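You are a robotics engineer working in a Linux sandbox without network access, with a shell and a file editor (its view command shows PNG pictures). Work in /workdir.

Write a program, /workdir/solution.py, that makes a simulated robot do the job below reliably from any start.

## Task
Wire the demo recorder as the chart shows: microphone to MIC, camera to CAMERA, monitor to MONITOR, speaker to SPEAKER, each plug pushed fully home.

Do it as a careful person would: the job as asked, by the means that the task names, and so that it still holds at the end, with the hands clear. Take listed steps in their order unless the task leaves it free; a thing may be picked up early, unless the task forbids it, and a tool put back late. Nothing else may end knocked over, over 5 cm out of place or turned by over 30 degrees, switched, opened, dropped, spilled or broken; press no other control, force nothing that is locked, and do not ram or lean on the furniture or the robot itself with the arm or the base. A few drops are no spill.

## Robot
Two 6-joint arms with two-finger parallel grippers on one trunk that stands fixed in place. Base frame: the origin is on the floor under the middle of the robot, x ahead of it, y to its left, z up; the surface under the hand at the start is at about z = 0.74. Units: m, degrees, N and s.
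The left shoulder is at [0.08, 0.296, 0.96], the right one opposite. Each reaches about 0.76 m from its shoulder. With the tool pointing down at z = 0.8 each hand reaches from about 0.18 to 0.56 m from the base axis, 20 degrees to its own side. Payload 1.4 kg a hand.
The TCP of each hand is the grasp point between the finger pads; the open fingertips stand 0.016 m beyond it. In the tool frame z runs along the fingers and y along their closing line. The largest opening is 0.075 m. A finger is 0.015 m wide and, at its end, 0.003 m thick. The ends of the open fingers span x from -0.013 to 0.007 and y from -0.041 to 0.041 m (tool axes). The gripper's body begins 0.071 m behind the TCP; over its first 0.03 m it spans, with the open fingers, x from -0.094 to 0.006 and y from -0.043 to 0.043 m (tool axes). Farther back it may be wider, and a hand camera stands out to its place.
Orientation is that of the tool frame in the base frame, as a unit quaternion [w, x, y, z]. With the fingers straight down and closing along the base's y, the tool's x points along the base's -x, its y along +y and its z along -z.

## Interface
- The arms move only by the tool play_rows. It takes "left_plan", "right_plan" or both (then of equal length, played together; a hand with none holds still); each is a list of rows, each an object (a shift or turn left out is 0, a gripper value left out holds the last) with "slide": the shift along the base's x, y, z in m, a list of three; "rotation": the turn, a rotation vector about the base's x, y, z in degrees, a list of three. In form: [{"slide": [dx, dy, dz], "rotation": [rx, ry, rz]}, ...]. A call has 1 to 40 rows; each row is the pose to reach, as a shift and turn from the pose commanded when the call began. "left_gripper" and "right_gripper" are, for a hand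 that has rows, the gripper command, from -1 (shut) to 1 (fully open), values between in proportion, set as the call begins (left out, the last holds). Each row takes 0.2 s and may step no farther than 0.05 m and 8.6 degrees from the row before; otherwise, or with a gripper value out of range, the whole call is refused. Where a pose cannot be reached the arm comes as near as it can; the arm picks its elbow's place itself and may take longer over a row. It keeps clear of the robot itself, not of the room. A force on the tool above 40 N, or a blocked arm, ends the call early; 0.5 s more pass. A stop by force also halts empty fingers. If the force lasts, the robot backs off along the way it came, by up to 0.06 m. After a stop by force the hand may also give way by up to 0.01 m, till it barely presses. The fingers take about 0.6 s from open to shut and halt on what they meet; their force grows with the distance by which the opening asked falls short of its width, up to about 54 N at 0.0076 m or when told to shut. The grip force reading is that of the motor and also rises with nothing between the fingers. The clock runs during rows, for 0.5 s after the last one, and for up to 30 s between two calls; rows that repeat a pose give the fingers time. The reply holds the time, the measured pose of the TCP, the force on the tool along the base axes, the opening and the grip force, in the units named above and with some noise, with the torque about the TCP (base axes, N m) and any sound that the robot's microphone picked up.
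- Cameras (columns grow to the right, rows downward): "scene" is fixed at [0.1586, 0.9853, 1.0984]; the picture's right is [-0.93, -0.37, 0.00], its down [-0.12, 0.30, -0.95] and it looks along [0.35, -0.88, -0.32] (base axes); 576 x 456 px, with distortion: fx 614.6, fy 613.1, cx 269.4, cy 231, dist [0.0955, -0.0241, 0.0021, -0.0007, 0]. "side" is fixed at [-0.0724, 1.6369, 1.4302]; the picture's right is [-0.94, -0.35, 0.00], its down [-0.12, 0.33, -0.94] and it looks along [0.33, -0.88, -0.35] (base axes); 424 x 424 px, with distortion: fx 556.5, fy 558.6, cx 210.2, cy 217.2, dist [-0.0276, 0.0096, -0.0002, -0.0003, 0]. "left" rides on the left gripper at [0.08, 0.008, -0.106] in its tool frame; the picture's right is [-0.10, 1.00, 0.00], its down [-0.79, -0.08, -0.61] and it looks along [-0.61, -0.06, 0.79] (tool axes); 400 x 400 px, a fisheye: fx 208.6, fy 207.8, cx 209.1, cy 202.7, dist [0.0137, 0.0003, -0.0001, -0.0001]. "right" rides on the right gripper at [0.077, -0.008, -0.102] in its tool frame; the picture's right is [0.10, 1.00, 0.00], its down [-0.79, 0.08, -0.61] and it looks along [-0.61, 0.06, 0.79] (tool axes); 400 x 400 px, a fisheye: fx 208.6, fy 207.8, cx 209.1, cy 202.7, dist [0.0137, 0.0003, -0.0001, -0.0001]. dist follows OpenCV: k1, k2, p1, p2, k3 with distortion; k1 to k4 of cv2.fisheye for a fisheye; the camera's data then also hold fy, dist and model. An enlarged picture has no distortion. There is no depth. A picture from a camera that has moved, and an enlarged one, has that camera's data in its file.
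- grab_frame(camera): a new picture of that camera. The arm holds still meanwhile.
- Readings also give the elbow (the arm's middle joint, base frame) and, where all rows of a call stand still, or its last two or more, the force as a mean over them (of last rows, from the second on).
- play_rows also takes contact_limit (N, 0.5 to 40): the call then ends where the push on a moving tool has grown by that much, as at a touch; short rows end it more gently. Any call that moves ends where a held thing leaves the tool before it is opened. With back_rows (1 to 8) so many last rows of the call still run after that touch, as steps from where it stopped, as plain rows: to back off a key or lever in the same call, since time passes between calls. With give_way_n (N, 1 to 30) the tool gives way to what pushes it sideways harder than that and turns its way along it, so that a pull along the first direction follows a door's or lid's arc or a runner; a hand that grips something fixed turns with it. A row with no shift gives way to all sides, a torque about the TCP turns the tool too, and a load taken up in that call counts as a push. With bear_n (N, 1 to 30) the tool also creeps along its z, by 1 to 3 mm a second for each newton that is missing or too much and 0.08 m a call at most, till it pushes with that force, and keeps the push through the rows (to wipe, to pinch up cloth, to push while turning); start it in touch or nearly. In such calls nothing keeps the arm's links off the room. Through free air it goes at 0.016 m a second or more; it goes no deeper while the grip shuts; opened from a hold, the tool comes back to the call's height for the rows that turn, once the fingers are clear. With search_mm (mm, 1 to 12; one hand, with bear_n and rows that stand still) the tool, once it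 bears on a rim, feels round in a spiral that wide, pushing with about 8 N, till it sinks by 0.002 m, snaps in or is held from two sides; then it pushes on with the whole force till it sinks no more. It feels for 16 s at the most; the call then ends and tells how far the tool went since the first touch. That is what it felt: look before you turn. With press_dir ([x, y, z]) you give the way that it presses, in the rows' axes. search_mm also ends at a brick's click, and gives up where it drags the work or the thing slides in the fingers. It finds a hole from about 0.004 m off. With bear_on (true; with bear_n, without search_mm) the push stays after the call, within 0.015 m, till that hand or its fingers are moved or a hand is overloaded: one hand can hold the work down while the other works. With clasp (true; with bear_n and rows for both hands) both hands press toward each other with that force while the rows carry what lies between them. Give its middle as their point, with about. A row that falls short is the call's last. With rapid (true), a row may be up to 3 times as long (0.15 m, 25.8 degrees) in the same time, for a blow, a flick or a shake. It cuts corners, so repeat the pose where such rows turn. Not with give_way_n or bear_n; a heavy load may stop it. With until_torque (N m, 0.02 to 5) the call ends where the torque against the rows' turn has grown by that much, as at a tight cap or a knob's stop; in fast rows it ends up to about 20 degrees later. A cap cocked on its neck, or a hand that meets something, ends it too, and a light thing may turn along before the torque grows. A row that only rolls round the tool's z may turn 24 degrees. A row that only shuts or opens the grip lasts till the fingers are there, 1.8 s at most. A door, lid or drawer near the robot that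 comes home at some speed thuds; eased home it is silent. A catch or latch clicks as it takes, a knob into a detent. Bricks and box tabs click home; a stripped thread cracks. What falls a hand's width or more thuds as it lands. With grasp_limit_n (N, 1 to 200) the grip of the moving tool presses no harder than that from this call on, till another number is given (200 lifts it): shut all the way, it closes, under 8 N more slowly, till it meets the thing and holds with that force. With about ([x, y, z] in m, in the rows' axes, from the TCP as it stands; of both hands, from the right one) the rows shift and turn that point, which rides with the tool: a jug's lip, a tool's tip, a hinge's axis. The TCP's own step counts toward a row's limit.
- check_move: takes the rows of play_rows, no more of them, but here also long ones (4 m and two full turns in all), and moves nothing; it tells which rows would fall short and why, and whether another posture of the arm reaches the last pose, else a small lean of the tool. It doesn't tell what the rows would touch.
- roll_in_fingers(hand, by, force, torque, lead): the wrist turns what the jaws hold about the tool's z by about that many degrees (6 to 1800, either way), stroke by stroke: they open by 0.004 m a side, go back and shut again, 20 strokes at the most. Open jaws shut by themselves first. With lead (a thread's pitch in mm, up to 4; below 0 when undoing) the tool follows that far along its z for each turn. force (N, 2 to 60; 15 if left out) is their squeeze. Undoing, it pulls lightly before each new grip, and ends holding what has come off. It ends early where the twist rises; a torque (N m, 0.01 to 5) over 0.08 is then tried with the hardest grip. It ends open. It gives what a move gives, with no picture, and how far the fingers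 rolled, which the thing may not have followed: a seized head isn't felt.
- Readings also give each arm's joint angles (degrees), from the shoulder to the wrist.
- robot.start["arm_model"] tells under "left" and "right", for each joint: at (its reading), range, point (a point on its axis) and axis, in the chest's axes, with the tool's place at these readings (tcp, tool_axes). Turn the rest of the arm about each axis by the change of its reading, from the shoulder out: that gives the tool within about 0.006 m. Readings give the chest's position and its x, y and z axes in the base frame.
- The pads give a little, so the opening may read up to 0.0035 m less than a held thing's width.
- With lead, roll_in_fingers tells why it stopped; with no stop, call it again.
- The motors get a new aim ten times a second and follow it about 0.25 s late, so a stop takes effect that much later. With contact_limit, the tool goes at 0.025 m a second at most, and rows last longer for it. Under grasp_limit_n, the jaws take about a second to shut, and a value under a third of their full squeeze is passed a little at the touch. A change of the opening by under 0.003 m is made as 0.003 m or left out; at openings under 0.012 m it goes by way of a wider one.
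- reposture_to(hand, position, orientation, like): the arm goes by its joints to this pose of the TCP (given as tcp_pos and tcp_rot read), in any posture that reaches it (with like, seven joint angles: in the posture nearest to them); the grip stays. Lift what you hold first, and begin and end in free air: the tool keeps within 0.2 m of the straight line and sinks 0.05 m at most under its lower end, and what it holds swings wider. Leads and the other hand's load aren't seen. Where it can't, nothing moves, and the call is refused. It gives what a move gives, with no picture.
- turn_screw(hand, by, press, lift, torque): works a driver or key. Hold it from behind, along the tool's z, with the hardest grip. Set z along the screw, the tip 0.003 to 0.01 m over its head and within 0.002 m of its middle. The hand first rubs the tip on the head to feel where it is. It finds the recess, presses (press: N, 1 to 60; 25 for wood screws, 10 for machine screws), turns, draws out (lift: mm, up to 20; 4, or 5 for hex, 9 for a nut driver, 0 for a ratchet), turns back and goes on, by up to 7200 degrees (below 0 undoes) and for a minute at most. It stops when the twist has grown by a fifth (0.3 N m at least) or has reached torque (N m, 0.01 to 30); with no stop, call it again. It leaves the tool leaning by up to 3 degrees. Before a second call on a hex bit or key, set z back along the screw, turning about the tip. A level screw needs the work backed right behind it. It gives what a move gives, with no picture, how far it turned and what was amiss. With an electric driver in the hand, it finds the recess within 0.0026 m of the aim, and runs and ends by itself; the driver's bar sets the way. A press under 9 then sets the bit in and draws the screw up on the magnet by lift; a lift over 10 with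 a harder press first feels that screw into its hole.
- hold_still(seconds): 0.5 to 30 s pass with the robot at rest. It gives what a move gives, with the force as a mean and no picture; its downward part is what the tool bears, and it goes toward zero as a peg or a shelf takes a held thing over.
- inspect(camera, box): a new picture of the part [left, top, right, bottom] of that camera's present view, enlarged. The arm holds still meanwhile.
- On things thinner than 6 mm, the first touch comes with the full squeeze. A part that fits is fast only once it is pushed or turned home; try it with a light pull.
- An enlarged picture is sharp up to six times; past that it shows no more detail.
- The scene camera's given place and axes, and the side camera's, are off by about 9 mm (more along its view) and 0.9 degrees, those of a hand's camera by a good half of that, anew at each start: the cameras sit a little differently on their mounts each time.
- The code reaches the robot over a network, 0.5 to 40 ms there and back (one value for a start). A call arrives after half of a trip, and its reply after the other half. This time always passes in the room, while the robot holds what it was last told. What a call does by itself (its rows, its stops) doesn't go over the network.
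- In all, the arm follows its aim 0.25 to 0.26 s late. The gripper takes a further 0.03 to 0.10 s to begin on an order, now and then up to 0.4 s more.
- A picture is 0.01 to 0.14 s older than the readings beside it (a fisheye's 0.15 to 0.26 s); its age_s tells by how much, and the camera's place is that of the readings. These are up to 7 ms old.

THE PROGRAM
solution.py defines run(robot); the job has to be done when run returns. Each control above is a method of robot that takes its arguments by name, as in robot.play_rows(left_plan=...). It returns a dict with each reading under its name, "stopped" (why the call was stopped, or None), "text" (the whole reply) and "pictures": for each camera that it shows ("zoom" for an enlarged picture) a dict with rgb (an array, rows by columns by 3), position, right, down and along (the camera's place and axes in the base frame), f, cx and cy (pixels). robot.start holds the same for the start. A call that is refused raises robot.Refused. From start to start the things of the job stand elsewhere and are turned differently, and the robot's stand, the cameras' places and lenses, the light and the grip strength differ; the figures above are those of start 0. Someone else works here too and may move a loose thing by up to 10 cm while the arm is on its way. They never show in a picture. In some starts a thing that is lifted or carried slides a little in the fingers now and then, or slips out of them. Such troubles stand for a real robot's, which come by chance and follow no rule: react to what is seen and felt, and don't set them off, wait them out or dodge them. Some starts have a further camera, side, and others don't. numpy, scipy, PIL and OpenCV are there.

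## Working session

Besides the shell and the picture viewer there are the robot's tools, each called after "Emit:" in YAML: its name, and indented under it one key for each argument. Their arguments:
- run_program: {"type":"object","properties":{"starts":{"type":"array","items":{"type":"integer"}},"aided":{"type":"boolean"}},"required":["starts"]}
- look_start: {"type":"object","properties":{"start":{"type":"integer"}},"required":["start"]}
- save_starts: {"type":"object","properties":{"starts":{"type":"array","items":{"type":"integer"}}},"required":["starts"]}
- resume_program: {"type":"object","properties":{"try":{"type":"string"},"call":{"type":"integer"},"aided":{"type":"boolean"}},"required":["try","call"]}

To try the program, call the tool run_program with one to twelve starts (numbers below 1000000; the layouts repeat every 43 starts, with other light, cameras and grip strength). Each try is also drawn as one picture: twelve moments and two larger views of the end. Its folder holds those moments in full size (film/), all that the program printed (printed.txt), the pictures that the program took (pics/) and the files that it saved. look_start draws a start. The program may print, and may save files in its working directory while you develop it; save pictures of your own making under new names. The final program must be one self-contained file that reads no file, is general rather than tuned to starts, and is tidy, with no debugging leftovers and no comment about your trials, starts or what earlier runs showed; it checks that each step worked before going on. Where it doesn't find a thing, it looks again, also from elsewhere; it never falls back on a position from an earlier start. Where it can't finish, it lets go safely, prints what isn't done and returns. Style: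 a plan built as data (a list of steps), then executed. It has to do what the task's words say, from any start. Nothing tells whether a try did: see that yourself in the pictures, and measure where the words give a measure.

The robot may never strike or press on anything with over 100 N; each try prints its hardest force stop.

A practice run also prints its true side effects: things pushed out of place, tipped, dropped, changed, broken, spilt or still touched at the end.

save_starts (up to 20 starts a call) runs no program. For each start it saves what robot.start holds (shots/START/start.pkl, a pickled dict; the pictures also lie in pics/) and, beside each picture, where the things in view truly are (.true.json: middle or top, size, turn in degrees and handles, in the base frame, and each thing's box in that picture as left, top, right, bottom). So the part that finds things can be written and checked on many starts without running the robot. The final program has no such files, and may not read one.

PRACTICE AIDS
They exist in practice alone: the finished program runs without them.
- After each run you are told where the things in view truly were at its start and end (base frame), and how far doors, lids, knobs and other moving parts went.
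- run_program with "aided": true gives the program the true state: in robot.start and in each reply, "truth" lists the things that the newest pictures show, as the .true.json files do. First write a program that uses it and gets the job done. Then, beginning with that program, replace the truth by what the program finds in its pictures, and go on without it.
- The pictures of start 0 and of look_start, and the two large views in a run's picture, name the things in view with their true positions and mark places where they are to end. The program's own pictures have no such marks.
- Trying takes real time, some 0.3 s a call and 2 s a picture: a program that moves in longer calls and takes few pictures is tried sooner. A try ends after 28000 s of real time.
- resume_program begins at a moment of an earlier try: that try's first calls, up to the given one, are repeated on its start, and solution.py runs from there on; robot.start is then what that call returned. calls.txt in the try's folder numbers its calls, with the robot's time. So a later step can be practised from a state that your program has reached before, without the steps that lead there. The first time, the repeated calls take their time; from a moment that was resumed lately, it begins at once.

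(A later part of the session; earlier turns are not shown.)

```bash
cd /workdir; ls -la src dev tools runs | head -100; wc -l src/*.py
```

```text
dev:
total 184
drwxr-xr-x  2 agent agent  4096 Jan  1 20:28 .
drwxr-xr-x 10 agent agent  4096 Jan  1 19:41 ..
-rw-r--r--  1 agent agent  3459 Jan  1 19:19 base.py
-rw-r--r--  1 agent agent  2425 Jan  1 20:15 common.py
-rw-r--r--  1 agent agent  2010 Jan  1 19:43 e1.py
-rw-r--r--  1 agent agent  4137 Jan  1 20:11 e2.py
-rw-r--r--  1 agent agent  1290 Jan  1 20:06 e3.py
-rw-r--r--  1 agent agent  2249 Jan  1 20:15 e4.py
-rw-r--r--  1 agent agent  2472 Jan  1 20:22 e5.py
-rw-r--r--  1 agent agent  1053 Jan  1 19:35 err1.py
-rw-r--r--  1 agent agent  2246 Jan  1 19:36 err2.py
-rw-r--r--  1 agent agent   962 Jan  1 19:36 err3.py
-rw-r--r--  1 agent agent  2173 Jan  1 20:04 harness.py
-rw-r--r--  1 agent agent  1217 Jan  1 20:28 k.py
-rw-r--r--  1 agent agent 59876 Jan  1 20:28 lib.py
-rw-r--r--  1 agent agent   544 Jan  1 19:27 map1.py
-rw-r--r--  1 agent agent  3265 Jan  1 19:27 map2.py
-rw-r--r--  1 agent agent  1245 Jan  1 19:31 map3.py
-rw-r--r--  1 agent agent  3481 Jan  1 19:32 map4.py
-rw-r--r--  1 agent agent  1204 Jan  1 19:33 map5.py
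-rw-r--r--  1 agent agent  1404 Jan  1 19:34 map6.py
-rw-r--r--  1 agent agent  5155 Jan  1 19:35 panel.py
-rw-r--r--  1 agent agent   637 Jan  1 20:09 t_box.py
-rw-r--r--  1 agent agent   693 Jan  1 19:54 t_meas.py
-rw-r--r--  1 agent agent   858 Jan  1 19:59 t_meas2.py
-rw-r--r--  1 agent agent   810 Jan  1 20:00 t_plug.py
-rw-r--r--  1 agent agent   802 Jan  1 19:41 t_row.py
-rw-r--r--  1 agent agent  6108 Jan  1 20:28 trace.py
-rw-r--r--  1 agent agent   902 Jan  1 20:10 v.py

runs:
total 80
drwxr-xr-x 20 agent agent 4096 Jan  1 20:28 .
drwxr-xr-x 10 agent agent 4096 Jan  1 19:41 ..
drwxr-xr-x  3 agent agent 4096 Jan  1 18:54 004_start10
drwxr-xr-x  4 agent agent 4096 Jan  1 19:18 005_start0
drwxr-xr-x  4 agent agent 4096 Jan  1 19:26 006_start0
drwxr-xr-x  4 agent agent 4096 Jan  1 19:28 007_start0
drwxr-xr-x  4 agent agent 4096 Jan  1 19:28 007_start43
drwxr-xr-x  4 agent agent 4096 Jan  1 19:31 008_start0
drwxr-xr-x  4 agent agent 4096 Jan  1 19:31 008_start43
drwxr-xr-x  4 agent agent 4096 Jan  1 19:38 009_start0
drwxr-xr-x  4 agent agent 4096 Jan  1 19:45 010_start0
drwxr-xr-x  4 agent agent 4096 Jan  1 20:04 011_start0
drwxr-xr-x  4 agent agent 4096 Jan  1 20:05 012_start0
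drwxr-xr-x  4 agent agent 4096 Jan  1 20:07 013_start0
drwxr-xr-x  4 agent agent 4096 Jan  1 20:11 014_start0
drwxr-xr-x  4 agent agent 4096 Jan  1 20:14 015_start0
drwxr-xr-x  4 agent agent 4096 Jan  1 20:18 016_start0
drwxr-xr-x  4 agent agent 4096 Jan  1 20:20 017_start0
drwxr-xr-x  4 agent agent 4096 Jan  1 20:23 018_start0
drwxr-xr-x  4 agent agent 4096 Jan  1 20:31 019_start0

src:
total 88
drwxr-xr-x  2 agent agent  4096 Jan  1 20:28 .
drwxr-xr-x 10 agent agent  4096 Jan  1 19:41 ..
-rw-r--r--  1 agent agent  8586 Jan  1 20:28 a_geometry.py
-rw-r--r--  1 agent agent  8393 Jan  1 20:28 b_panels.py
-rw-r--r--  1 agent agent 18011 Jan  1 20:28 c_arm.py
-rw-r--r--  1 agent agent  8345 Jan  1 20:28 d_plugs.py
-rw-r--r--  1 agent agent 16541 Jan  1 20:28 e_job.py
-rw-r--r--  1 agent agent   338 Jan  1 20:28 z_run.py

tools:
total 20
drwxr-xr-x  2 agent agent 4096 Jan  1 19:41 .
drwxr-xr-x 10 agent agent 4096 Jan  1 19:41 ..
-rwxr-xr-x  1 agent agent  246 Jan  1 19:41 build.sh
-rw-r--r--  1 agent agent  833 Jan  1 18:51 montage.py
-rw-r--r--  1 agent agent  768 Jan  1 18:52 truth.py
  202 src/a_geometry.py
  150 src/b_panels.py
  344 src/c_arm.py
  143 src/d_plugs.py
  346 src/e_job.py
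   13 src/z_run.py
 1198 total
```

```bash
cd /workdir; cat src/a_geometry.py src/c_arm.py
```

```text
"""Wires the demo recorder: four leads, eight plugs, each pushed home by the nearer arm.

All planning is done in the row frame: its origin lies on the bench under the middle of the recorder's
panel, x points into the devices, y to the left and z up. Lengths are in metres, headings in degrees.
Each arm learns where it truly is in that frame from the lettering on the panels.
"""
import functools
from collections import namedtuple

import cv2
import numpy as np
from PIL import Image, ImageDraw, ImageFont
from scipy.spatial.transform import Rotation

BENCH_HEIGHT = 0.74
SOCKET_HEIGHT = 0.04
BENCH_EDGE = -0.205
# Boxes round the devices: their cases, the microphone, camera, monitor and speaker on them, and the chart behind.
FIXTURES = [((0, 0.125), (-0.298, 0.293), (0, 0.069)), ((0.032, 0.11), (0.238, 0.272), (0, 0.25)),
            ((0.042, 0.12), (0.14, 0.192), (0, 0.18)), ((0.055, 0.125), (-0.295, -0.115), (0, 0.15)),
            ((0.15, 0.35), (-0.25, 0.25), (0, 0.28))]
DEG = np.pi / 180


class Trouble(Exception):
    """A step did not work out."""


# ---------------------------------------------------------------- geometry

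def pose(position=(0, 0, 0), turn=(0, 0, 0)):
    """Rigid transform from a position and a rotation vector or matrix."""
    result = np.eye(4)
    turn = np.asarray(turn, float)
    result[:3, :3] = turn if turn.ndim == 2 else cv2.Rodrigues(turn)[0]
    result[:3, 3] = position
    return result


def inverse(frame):
    return pose(-frame[:3, 3] @ frame[:3, :3], frame[:3, :3].T)


def apply(frame, points):
    return np.asarray(points) @ frame[:3, :3].T + frame[:3, 3]


def gap(goal, now):
    """Shift and rotation vector that lead from one pose to another, in their common axes."""
    return np.r_[goal[:3, 3] - now[:3, 3], Rotation.from_matrix(goal[:3, :3] @ now[:3, :3].T).as_rotvec()]


def blend(start, end, share):
    step = gap(end, start) * share
    return pose(start[:3, 3] + step[:3], pose(turn=step[3:])[:3, :3] @ start[:3, :3])


def level(x, y, z, heading):
    return pose((x, y, z), (0, 0, heading * DEG))


def heading_of(frame):
    return np.arctan2(frame[1, 0], frame[0, 0]) / DEG


def wrap(degrees):
    return (degrees + 180) % 360 - 180


def unit(vectors):
    return vectors / np.linalg.norm(vectors, axis=-1, keepdims=True)


def corners(xs, ys, zs):
    return np.array([(x, y, z) for x in xs for y in ys for z in zs], float)


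def distance_to(boxes, points):
    """Least distance from the points to the boxes, below zero inside one."""
    boxes = np.asarray(boxes)
    outside = np.maximum(boxes[..., 0] - points[:, None], points[:, None] - boxes[..., 1])
    return (np.linalg.norm(np.maximum(outside, 0), axis=2) + np.minimum(outside.max(2), 0)).min()


def fit(residual, prior, covariance, start=None, outlier=3.0, rounds=8):
    """Robust Gauss-Newton fit of whitened residuals under a Gaussian prior: estimate and its covariance."""
    root = np.linalg.cholesky(covariance)
    now = np.zeros(len(prior)) if start is None else np.linalg.solve(root, start - prior)
    for turn in range(rounds):
        error = residual(prior + root @ now)
        slope = np.array([residual(prior + root @ now + 1e-3 * column) - error for column in root.T]).T / 1e-3
        weight = 1 / (1 + (error / max(outlier, 2.5 * np.median(np.abs(error)))) ** 2)
        normal = slope.T @ (weight[:, None] * slope) + np.eye(len(prior))
        step = np.linalg.solve(normal, slope.T @ (weight * error) + now)
        now -= step
        if step @ normal @ step < 0.02:
            break
    return prior + root @ now, root @ np.linalg.inv(normal) @ root.T


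class View:
    """A picture with its lens; `read` is the camera's pose as reported, `frame` the best known one."""

    def __init__(self, picture):
        self.rgb = np.asarray(picture["rgb"], np.float32)
        left, _, right = np.linalg.svd(np.array([picture["right"], picture["down"], picture["along"]], float).T)
        self.read = self.frame = pose(picture["position"], left @ right)
        self.focal = np.array([picture["f"], picture.get("fy", picture["f"])])
        self.centre = np.array([picture["cx"], picture["cy"]])
        self.size = np.array(self.rgb.shape[1::-1])
        self.model = picture.get("model")
        self.dist = picture.get("dist")

    def local(self, points):
        return (np.asarray(points) - self.frame[:3, 3]) @ self.frame[:3, :3]

    def pixels(self, local):
        k = self.dist
        if self.model == "fisheye":
            radius = np.hypot(local[..., 0], local[..., 1]) + 1e-12
            angle = np.arctan2(radius, local[..., 2])
            bent = angle * np.polyval([k[3], k[2], k[1], k[0], 1], np.minimum(angle, 1.6) ** 2)
            flat = local[..., :2] * (bent / radius)[..., None]
        else:
            flat = local[..., :2] / np.maximum(local[..., 2:], 1e-4)
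            if self.model:
                flat = flat * np.polyval([k[4], k[1], k[0], 1], np.minimum((flat ** 2).sum(-1), 1))[..., None]
        return flat * self.focal + self.centre

    def project(self, points):
        return self.pixels(self.local(points))

    def sees(self, points, margin=3):
        pixels = self.project(points)
        inside = ((pixels > margin) & (pixels < self.size - 1 - margin)).all(-1)
        if self.model == "fisheye":
            inside &= np.linalg.norm(pixels - self.size / 2, axis=-1) < 0.52 * self.size[0]
        return inside

    def sample(self, points, image=None):
        pixels = np.float32(self.project(points))
        return cv2.remap(self.rgb if image is None else image, pixels[..., 0], pixels[..., 1], cv2.INTER_LINEAR)

    def cover(self, solids):
        """Mask of the pixels that these convex solids (arrays of corner points) cover."""
        mask = np.zeros(self.rgb.shape[:2], np.uint8)
        for solid in solids:
            local = self.local(solid)
            if self.model != "fisheye":
                local = local[local[:, 2] > 0.005]
            if len(local) > 2:
                outline = cv2.convexHull(np.int32(np.clip(self.pixels(local), -3000, 3000) * 8))
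                cv2.fillConvexPoly(mask, outline, 1, shift=3)
        return mask > 0


class Chain:
    """Kinematics of one arm as its motors see it; joint angles in radians."""

    def __init__(self, model, chest):
        self.used = [k for k, axis in enumerate(model["axis"]) if np.any(axis)]
        self.rest = np.array(model["at"])[self.used] * DEG
        self.limits = np.array(model["range"])[self.used] * DEG
        self.points = apply(chest, model["point"])[self.used]
        self.axes = unit(np.array(model["axis"])[self.used]) @ chest[:3, :3].T
        left, _, right = np.linalg.svd(np.array(model["tool_axes"]).T)
        self.tool = chest @ pose(model["tcp"], left @ right)

    def forward(self, joints):
        """Pose of the tool, and a point on each joint's axis with its direction."""
        frame, points, axes = np.eye(4), [], []
        for point, axis, angle in zip(self.points, self.axes, joints - self.rest):
            points.append(frame[:3, :3] @ point + frame[:3, 3])
            axes.append(frame[:3, :3] @ axis)
            turn = cv2.Rodrigues(axis * angle)[0]
            frame = frame @ pose(point - turn @ point, turn)
        return frame @ self.tool, np.array(points), np.array(axes)

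    def solve(self, goal, joints):
        """Joint angles nearest to the goal, and by how much (m) they miss it."""
        for _ in range(40):
            tool, points, axes = self.forward(joints)
            error = gap(goal, tool) * [1, 1, 1, 0.2, 0.2, 0.2]
            if np.linalg.norm(error) < 2e-5:
                break
            slope = np.vstack([np.cross(axes, tool[:3, 3] - points).T, 0.2 * axes.T])
            step = np.linalg.solve(slope.T @ slope + (2e-5 + error @ error) * np.eye(6), slope.T @ error)
            moved = np.clip(joints + step / max(1, np.abs(step).max() / 0.4), *self.limits.T)
            if np.abs(moved - joints).max() < 2e-5:
                break
            joints = moved
        return joints, np.linalg.norm(error)

    def load(self, joints):
        """Rough torque of gravity on each joint."""
        tool, points, axes = self.forward(joints)
        masses = ((1, points[1:3].mean(0), 1.2), (2, points[2:4].mean(0), 1.0), (3, points[4], 0.4),
                  (4, points[5], 0.35), (5, apply(tool, (-0.035, 0, -0.1)), 0.7))
        torque = np.zeros(6)
        for last, place, mass in masses:
            torque[:last + 1] += 9.81 * mass * np.cross(place - points, axes)[:last + 1, 2]
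        return torque


# ---------------------------------------------------------------- an arm, its camera and its calibration

FULL_OPENING = 0.075
TILT = 32
# The grip frame sits where the fingertips hold a plug, x along the plug; the tool leans forward over it.
TOOL_IN_GRIP = pose(turn=(0, -TILT * DEG, 0)) @ pose(turn=np.diag([-1.0, 1, -1])) @ pose((0, 0, -0.012))
GRIP_IN_TOOL = inverse(TOOL_IN_GRIP)
FRICTION = np.array([0.4, 0.8, 0.9, 0.7, 0.7, 0.6]) * DEG
STIFFNESS = np.array([80, 80, 80, 10, 10, 10])
STAND_TOP = ((-0.3, 0.155), (-0.425, 0.425), (0, 0.83))
FINGERTIP = np.array([0.005, 0.0015, 0.016])

# Calibration: stand (shift, turn), joint offsets, joint sag, camera mount (shift, turn), play (shift, turn).
STAND, OFFSETS, SAG, MOUNT, PLAY = (slice(k, k + 6) for k in range(0, 30, 6))
CALIBRATION_MEAN = np.r_[np.zeros(12), np.array([0, 0.04, 0.04, 0.6, 0.3, 0]) * DEG, np.zeros(12)]
CALIBRATION_SPREAD = np.r_[0.03, 0.03, 0.008, np.array([1.0, 1.2, 4]) * DEG,
                           np.array([0.1, 1.5, 1.5, 2.5, 2.5, 2.5]) * DEG,
                           np.array([0.01, 0.08, 0.08, 0.4, 0.7, 0.01]) * DEG,
                           0.005, 0.005, 0.01, np.full(3, 0.55 * DEG),
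                           np.full(3, 0.0008), np.full(3, 0.25 * DEG)]


def grip_pose(x, y, z, heading, pitch=0, roll=0):
    """A pose of the grip frame; a positive pitch lifts its nose."""
    return pose((x, y, z), Rotation.from_euler("ZYX", (heading, -pitch, roll), degrees=True).as_matrix())


def hand_solids(opening, margin):
    """Convex solids, in the tool frame, that enclose the fingers and the gripper's body."""
    inner = opening / 2 - margin
    sections = ((0.016 + margin, -0.0055, 0.0065, 0.003), (-0.023, -0.043, 0.007, 0.016),
                (-0.037, -0.062, 0.007, 0.022), (-0.048, -0.095, 0.007, 0.026), (-0.07, -0.095, 0.007, 0.03))
    rings = [corners((front - margin, back + margin), (inner, inner + thickness + 2 * margin), (z,))
             for z, front, back, thickness in sections]
    fingers = [np.vstack(pair) * (1, side, 1) for side in (1, -1) for pair in zip(rings, rings[1:])]
    slices = np.linspace(-0.06, 0.06, 5)
    return fingers + [corners((-0.094, 0.012 + margin), ys, (-0.2, -0.062 + margin)) for ys in zip(slices, slices[1:])]


@functools.lru_cache(None)
def hand_points(opening):
    """Points all over the hand, its wrist and its camera, in the tool frame."""
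    solids = hand_solids(opening, 0.0)[:8] + [corners((-0.094, 0.006), (-0.045, 0.045), (-0.1, -0.062)),
                                              corners((-0.08, -0.008), (-0.036, 0.036), (-0.24, -0.1)),
                                              corners((0.065, 0.1), (-0.025, 0.025), (-0.125, -0.09))]
    shares = np.linspace(0, 1, 5)[:, None, None, None]
    points = [(solid[:, None] * shares + solid * (1 - shares)).reshape(-1, 3) for solid in solids]
    points = np.vstack(points)
    return points[np.unique(np.round(points / 0.008), axis=0, return_index=True)[1]]


def find_fingertip(view, tool, opening, side):
    """Pixel of one fingertip in an enlarged picture that shows it against the bench, or None."""
    tip = apply(tool, (FINGERTIP + (0, opening / 2, 0)) * (1, side, 1))
    outward = unit(view.project(tip + 0.01 * tool[:3, 2]) - view.project(tip))
    image = cv2.GaussianBlur(view.rgb, (0, 0), 1.2)
    reach = np.dstack(np.meshgrid(*map(np.arange, view.size))) @ outward
    bench = np.median(image[reach > np.percentile(reach, 70), 0])
    dark = cv2.morphologyEx(np.uint8(image[..., 0] < 0.62 * bench), cv2.MORPH_OPEN, np.ones((3, 3)))
    count, labels = cv2.connectedComponents(dark)
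    sizes = np.bincount(labels[reach < np.percentile(reach, 25)], minlength=count)[1:]
    if not sizes.size or not 0.03 < (labels == 1 + sizes.argmax()).mean() < 0.6:
        return None
    finger = labels == 1 + sizes.argmax()
    millimetre = view.focal[0] * 0.001 / view.local(tip)[2]
    end = reach[finger].max()
    nose = np.argwhere(finger & (reach > end - 1.5 * millimetre))[:, ::-1]
    if nose.min() < 3 or nose.max() > view.size[0] - 4 or np.ptp(nose[:, 0]) > 7 * millimetre:
        return None
    middle = nose.mean(0)
    return middle + outward * (end - middle @ outward)


class Arm:
    """One arm: where it truly is in the row frame, how to get it somewhere, and what its camera sees."""

    def __init__(self, robot, readings, name, obstacles):
        self.robot, self.readings, self.name, self.obstacles = robot, readings, name, obstacles
        self.side = 1 if name == "left" else -1
        self.chain = Chain(readings["arm_model"][name],
                           pose(readings["chest position"], np.array(readings["chest axes"]).T))
        self.row = np.eye(4)
        self.state, self.covariance = CALIBRATION_MEAN.copy(), np.diag(CALIBRATION_SPREAD ** 2)
        self.camera = inverse(self.tool_read) @ View(readings["pictures"][name]).read
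        self.aim, self.lead = self.joints, np.zeros(6)
        self.heard_snap = False

    # -- readings

    def reading(self, what):
        return np.array(self.readings[f"{self.name}_{what}"], float)

    @property
    def opening(self):
        return float(self.reading("width"))

    @property
    def tool_read(self):
        return pose(self.reading("tcp_pos"), Rotation.from_quat(np.roll(self.reading("tcp_rot"), -1)).as_matrix())

    @property
    def joints(self):
        return self.chain.solve(self.tool_read, self.reading("joint angles")[self.chain.used] * DEG)[0]

    @property
    def grip(self):
        """True pose of the grip frame."""
        return self.model(self.joints)(self.state) @ GRIP_IN_TOOL

    # -- calibration

    def model(self, joints):
        """The true pose of the tool at these joint readings, as a function of the calibration."""
        load, shoulder = self.chain.load(joints), pose(self.chain.points[0])
        before, after = inverse(self.row) @ shoulder, inverse(shoulder)

        def tool(state):
            bent = self.chain.forward(joints + state[OFFSETS] + state[SAG] * load)[0]
            return before @ pose(*state[STAND].reshape(2, 3)) @ after @ bent @ pose(*state[PLAY].reshape(2, 3))
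        return tool

    def mount(self, state):
        """Pose of the camera in the tool frame."""
        return self.camera @ pose(*state[MOUNT].reshape(2, 3))

    def camera_model(self, view):
        joints = self.chain.solve(view.read @ inverse(self.camera), self.joints)[0]
        tool = self.model(joints)
        return lambda state: tool(state) @ self.mount(state)

    def forget_play(self, before):
        """After a move the play in the joints has settled anew, the more so the longer the move was."""
        step = gap(self.tool_read, before)
        keep = np.ones(len(self.state))
        keep[PLAY] = 0.93 * np.exp(-np.linalg.norm(step[:3]) / 0.15 - np.linalg.norm(step[3:]) / 0.7)
        self.state = self.state * keep
        self.covariance = self.covariance * np.outer(keep, keep) + np.diag((1 - keep ** 2) * CALIBRATION_SPREAD ** 2)

    def register(self, views, search=0.005, least=4):
        """Refines the calibration on the lettering in pictures taken from one place; True if enough was seen."""
        camera, state = self.camera_model(views[0]), self.state.copy()
        for view in views:
            view.frame = camera(state)
        hidden = [self.hidden(view, 0.0) for view in views]
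        if search > 0.008:
            state[:3] -= self.row[:3, :3] @ common_shift(views[0], search, hidden[0])[1]
        for radius in (0.007, 0.007, 0.004) if search > 0.008 else (search,):
            for view in views:
                view.frame = camera(state)
            found = [one for view, mask in zip(views, hidden) for one in sight_marks(view, radius, mask)]
            if len(found) < least:
                break
            state, covariance = fit(lambda trial: sighting_errors(camera(trial), found).ravel(),
                                    self.state, self.covariance, state)
        agreed = (np.linalg.norm(sighting_errors(camera(state), found), axis=1) < 3).sum() if found else 0
        good = agreed >= max(least, 0.6 * len(found))
        if good:
            self.state, self.covariance = state, covariance
        for view in views:
            view.frame = camera(self.state)
        return good

    def grip_under_load(self):
        """Pose of the grip while it pushes and the arm bends, from a picture; None if too little is seen."""
        saved = self.state, self.covariance.copy()
        self.covariance[PLAY, PLAY] += np.diag(np.r_[np.full(3, 0.005), np.full(3, 1.5 * DEG)] ** 2)
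        seen = self.register([self.look()], 0.015)
        grip = self.grip if seen else None
        self.state, self.covariance = saved
        return grip

    def calibrate_fingertips(self):
        """Refines the camera's mount on the two open fingertips; True if both were seen where they can be."""
        found = []
        for side in (1, -1):
            tip = (FINGERTIP + (0, self.opening / 2, 0)) * (1, side, 1)
            view = self.zoom(apply(self.grip @ TOOL_IN_GRIP, tip), 0.024)
            pixel = find_fingertip(view, view.frame @ inverse(self.mount(self.state)), self.opening, side)
            if pixel is None:
                return False
            found.append(Sighting(tip, unit(np.r_[(pixel - view.centre) / view.focal, 1]), 0.002))
        state, covariance = fit(lambda trial: sighting_errors(self.mount(trial), found).ravel(),
                                self.state, self.covariance, outlier=100)
        change = (state - self.state)[MOUNT]
        if change @ np.linalg.solve(self.covariance[MOUNT, MOUNT], change) > 30:
            return False
        self.state, self.covariance = state, covariance
        return True

    # -- pictures

    def placed(self, picture):
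        view = View(picture)
        view.frame = self.camera_model(view)(self.state)
        return view

    def look(self):
        return self.placed(self.robot.grab_frame(camera=self.name)["pictures"][self.name])

    def zoom(self, point, radius):
        """An enlarged picture of a ball about a point."""
        lens = View(self.readings["pictures"][self.name])
        lens.frame = self.grip @ TOOL_IN_GRIP @ self.mount(self.state)
        half = np.clip(lens.focal[0] * radius / np.linalg.norm(lens.local(point)), 24, 120)
        x, y = np.clip(lens.project(point), half + 1, lens.size - half - 1)
        box = [int(round(edge)) for edge in (x - half, y - half, x + half, y + half)]
        return self.placed(self.robot.inspect(camera=self.name, box=box)["pictures"]["zoom"])

    def hidden(self, view, margin):
        """Mask of the pixels that the hand itself covers in its own picture."""
        tool = view.frame @ inverse(self.mount(self.state))
        return view.cover(apply(tool, solid) for solid in hand_solids(self.opening, margin))

    # -- motion

    def joints_for(self, grip, near=None):
        """Joint readings at which the grip truly has this pose, and by how much (m) they miss it."""
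        joints = self.joints if near is None else near
        for _ in range(2):
            error = inverse(self.model(joints)(self.state) @ inverse(self.chain.forward(joints)[0]))
            joints, miss = self.chain.solve(error @ grip @ TOOL_IN_GRIP, joints)
        return joints, miss

    def command(self, call, **arguments):
        before = self.tool_read
        reply = call(**arguments)
        self.readings.update({key: value for key, value in reply.items() if key != "pictures"})
        self.forget_play(before)
        return reply

    def play(self, rows, opening=None, **options):
        if opening is not None:
            options[f"{self.name}_gripper"] = float(np.clip(2 * opening / FULL_OPENING - 1, -1, 1))
        plan = [{"slide": row[:3].tolist(), "rotation": (row[3:] / DEG).tolist()} for row in rows]
        return self.command(self.robot.play_rows, **{f"{self.name}_plan": plan}, **options)

    def follow(self, targets, rest=2, **options):
        """Sends the motors through these aims (joint angles)."""
        aims = [self.chain.forward(self.aim)[0]]
        for self.aim in targets:
            goal = self.chain.forward(self.aim)[0]
            step = gap(goal, aims[-1])
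            parts = int(max(np.linalg.norm(step[:3]) / 0.045, np.linalg.norm(step[3:]) / (8 * DEG))) + 1
            aims += [blend(aims[-1], goal, (part + 1) / parts) for part in range(parts)]
        aims += aims[-1:] * rest
        while len(aims) > 1:
            count = next((k for k in range(2, len(aims)) if k > 40
                          or np.linalg.norm(gap(aims[k], aims[0])[3:]) > 150 * DEG), len(aims))
            reply = self.play([gap(goal, aims[0]) for goal in aims[1:count]], **options)
            self.heard_snap |= "snap" in reply["text"]
            if reply["stopped"] or "out of reach" in reply["text"]:
                self.aim, self.lead = self.joints, np.zeros(6)
                raise Trouble(f"the {self.name} arm was stopped: {reply['stopped'] or 'out of reach'}")
            aims = aims[count - 1:]

    def led(self, path):
        """Aims for a list of joint readings: each joint is led by its friction in the way that it moves."""
        anchor, aims = self.joints, []
        for joints in path:
            moving = np.abs(joints - anchor) > 0.08 * DEG
            self.lead = np.where(moving, np.sign(joints - anchor) * FRICTION, self.lead)
            anchor = np.where(moving, joints, anchor)
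            aims.append(anchor + self.lead)
        return aims

    def drive(self, path, touching=False, **options):
        """Follows a list of joint readings; where it ends in free air, what the arm sags there is taken up."""
        self.follow(self.led(path), **options)
        if not touching and np.abs(self.joints - path[-1]).max() < 2.5 * DEG:
            self.aim = self.joints + self.lead

    def strain(self, point, force):
        """How far the aim has to lie beyond the joints for this force (row frame) at a point of the hand."""
        _, points, axes = self.chain.forward(self.joints)
        to_read = self.tool_read @ GRIP_IN_TOOL @ inverse(self.grip)
        return np.cross(axes, apply(to_read, point) - points) @ to_read[:3, :3] @ force / STIFFNESS

    def azimuth(self, point):
        """The heading from the shoulder to a point."""
        aside = np.asarray(point)[:2] - apply(inverse(self.row), self.chain.points[0])[:2]
        return np.arctan2(aside[1], aside[0]) / DEG

    def numbers(self, grip):
        """The arguments of grip_pose for a pose, with the heading that lies within the wrist's half turn."""
        heading, dip, roll = Rotation.from_matrix(grip[:3, :3]).as_euler("ZYX", degrees=True)
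        ahead = self.azimuth(grip[:3, 3])
        return np.r_[grip[:3, 3], ahead + wrap(heading - ahead), -dip, roll]

    def clearance(self, grip, opening):
        """Distance from the hand to the devices and the plugs in them."""
        return distance_to(self.obstacles, apply(grip @ TOOL_IN_GRIP, hand_points(round(opening, 3))))

    def reach(self, grip, near=None, spare=0.0):
        """Joint readings for a pose, or None if the arm can't take it with so much (m) to spare."""
        joints, miss = self.joints_for(grip, near)
        tool = self.chain.forward(joints)[0]
        camera = apply(tool, self.camera[:3, 3])
        free = min(distance_to([STAND_TOP], camera[None]) - 0.033, distance_to([STAND_TOP], tool[None, :3, 3]) - 0.055,
                   np.linalg.norm((camera - self.chain.points[0])[:2]) - 0.09,
                   0.3 * (np.minimum(joints - self.chain.limits[:, 0], self.chain.limits[:, 1] - joints).min() - DEG),
                   0.1 * (joints[2] - 20 * DEG))
        return joints if miss < 0.0005 and free > spare else None

    def route(self, goals, stride=0.024, margin=0.012):
        """Joint readings along straight lines through these poses, eased at the end; None if the way is not free."""
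        stops, opening = [self.numbers(self.grip)], self.opening
        margin = min(margin, *(self.clearance(grip, opening) - 0.002 for grip in (self.grip, goals[-1])))
        for goal in map(self.numbers, goals):
            length = max(np.linalg.norm((goal - stops[-1])[:3]), 0.27 * DEG * np.linalg.norm((goal - stops[-1])[3:]))
            stops += list(np.linspace(stops[-1], goal, int(length / stride) + 2)[1:])
        if length > 0.008:
            stops[-1:] = [stops[-2] + share * (stops[-1] - stops[-2]) for share in (0.6, 0.9, 1)]
        path = [self.joints]
        for stop in stops[1:]:
            grip = grip_pose(*stop)
            path.append(self.reach(grip, path[-1], -0.002) if self.clearance(grip, opening) > margin else None)
            if path[-1] is None:
                return None
        return path[1:]

    def go(self, *goals, stride=0.024, **options):
        path = self.route(goals, stride)
        if path is None:
            raise Trouble("the way is not free")
        self.drive(path, **options)

    def travel(self, goal, **options):
        """Goes to a pose by way of the free air over the bench."""
        start, end = self.numbers(self.grip), self.numbers(goal)
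        middle = (start + end) / 2
        for height, vias in [(height, vias) for height in (0.075, 0.11, 0.16) for vias in
                             ([], [np.r_[-0.13, middle[1:4], -20, 0]], [np.r_[-0.08, middle[1:4], -10, 0]],
                              [np.r_[-0.13, start[1:4], -20, 0], np.r_[-0.13, end[1:4], -20, 0]])]:
            stops = [np.r_[stop[:2], max(stop[2], height), stop[3:]] for stop in (start, *vias, end)]
            path = self.route([grip_pose(*stop) for stop in stops[int(start[2] >= height):]]
                              + [goal] * int(end[2] < height))
            if path is not None:
                return self.drive(path, **options)
        raise Trouble("no way leads there")

    def set_opening(self, opening, **options):
        self.play([np.zeros(6)] * 4, opening, **options)
```

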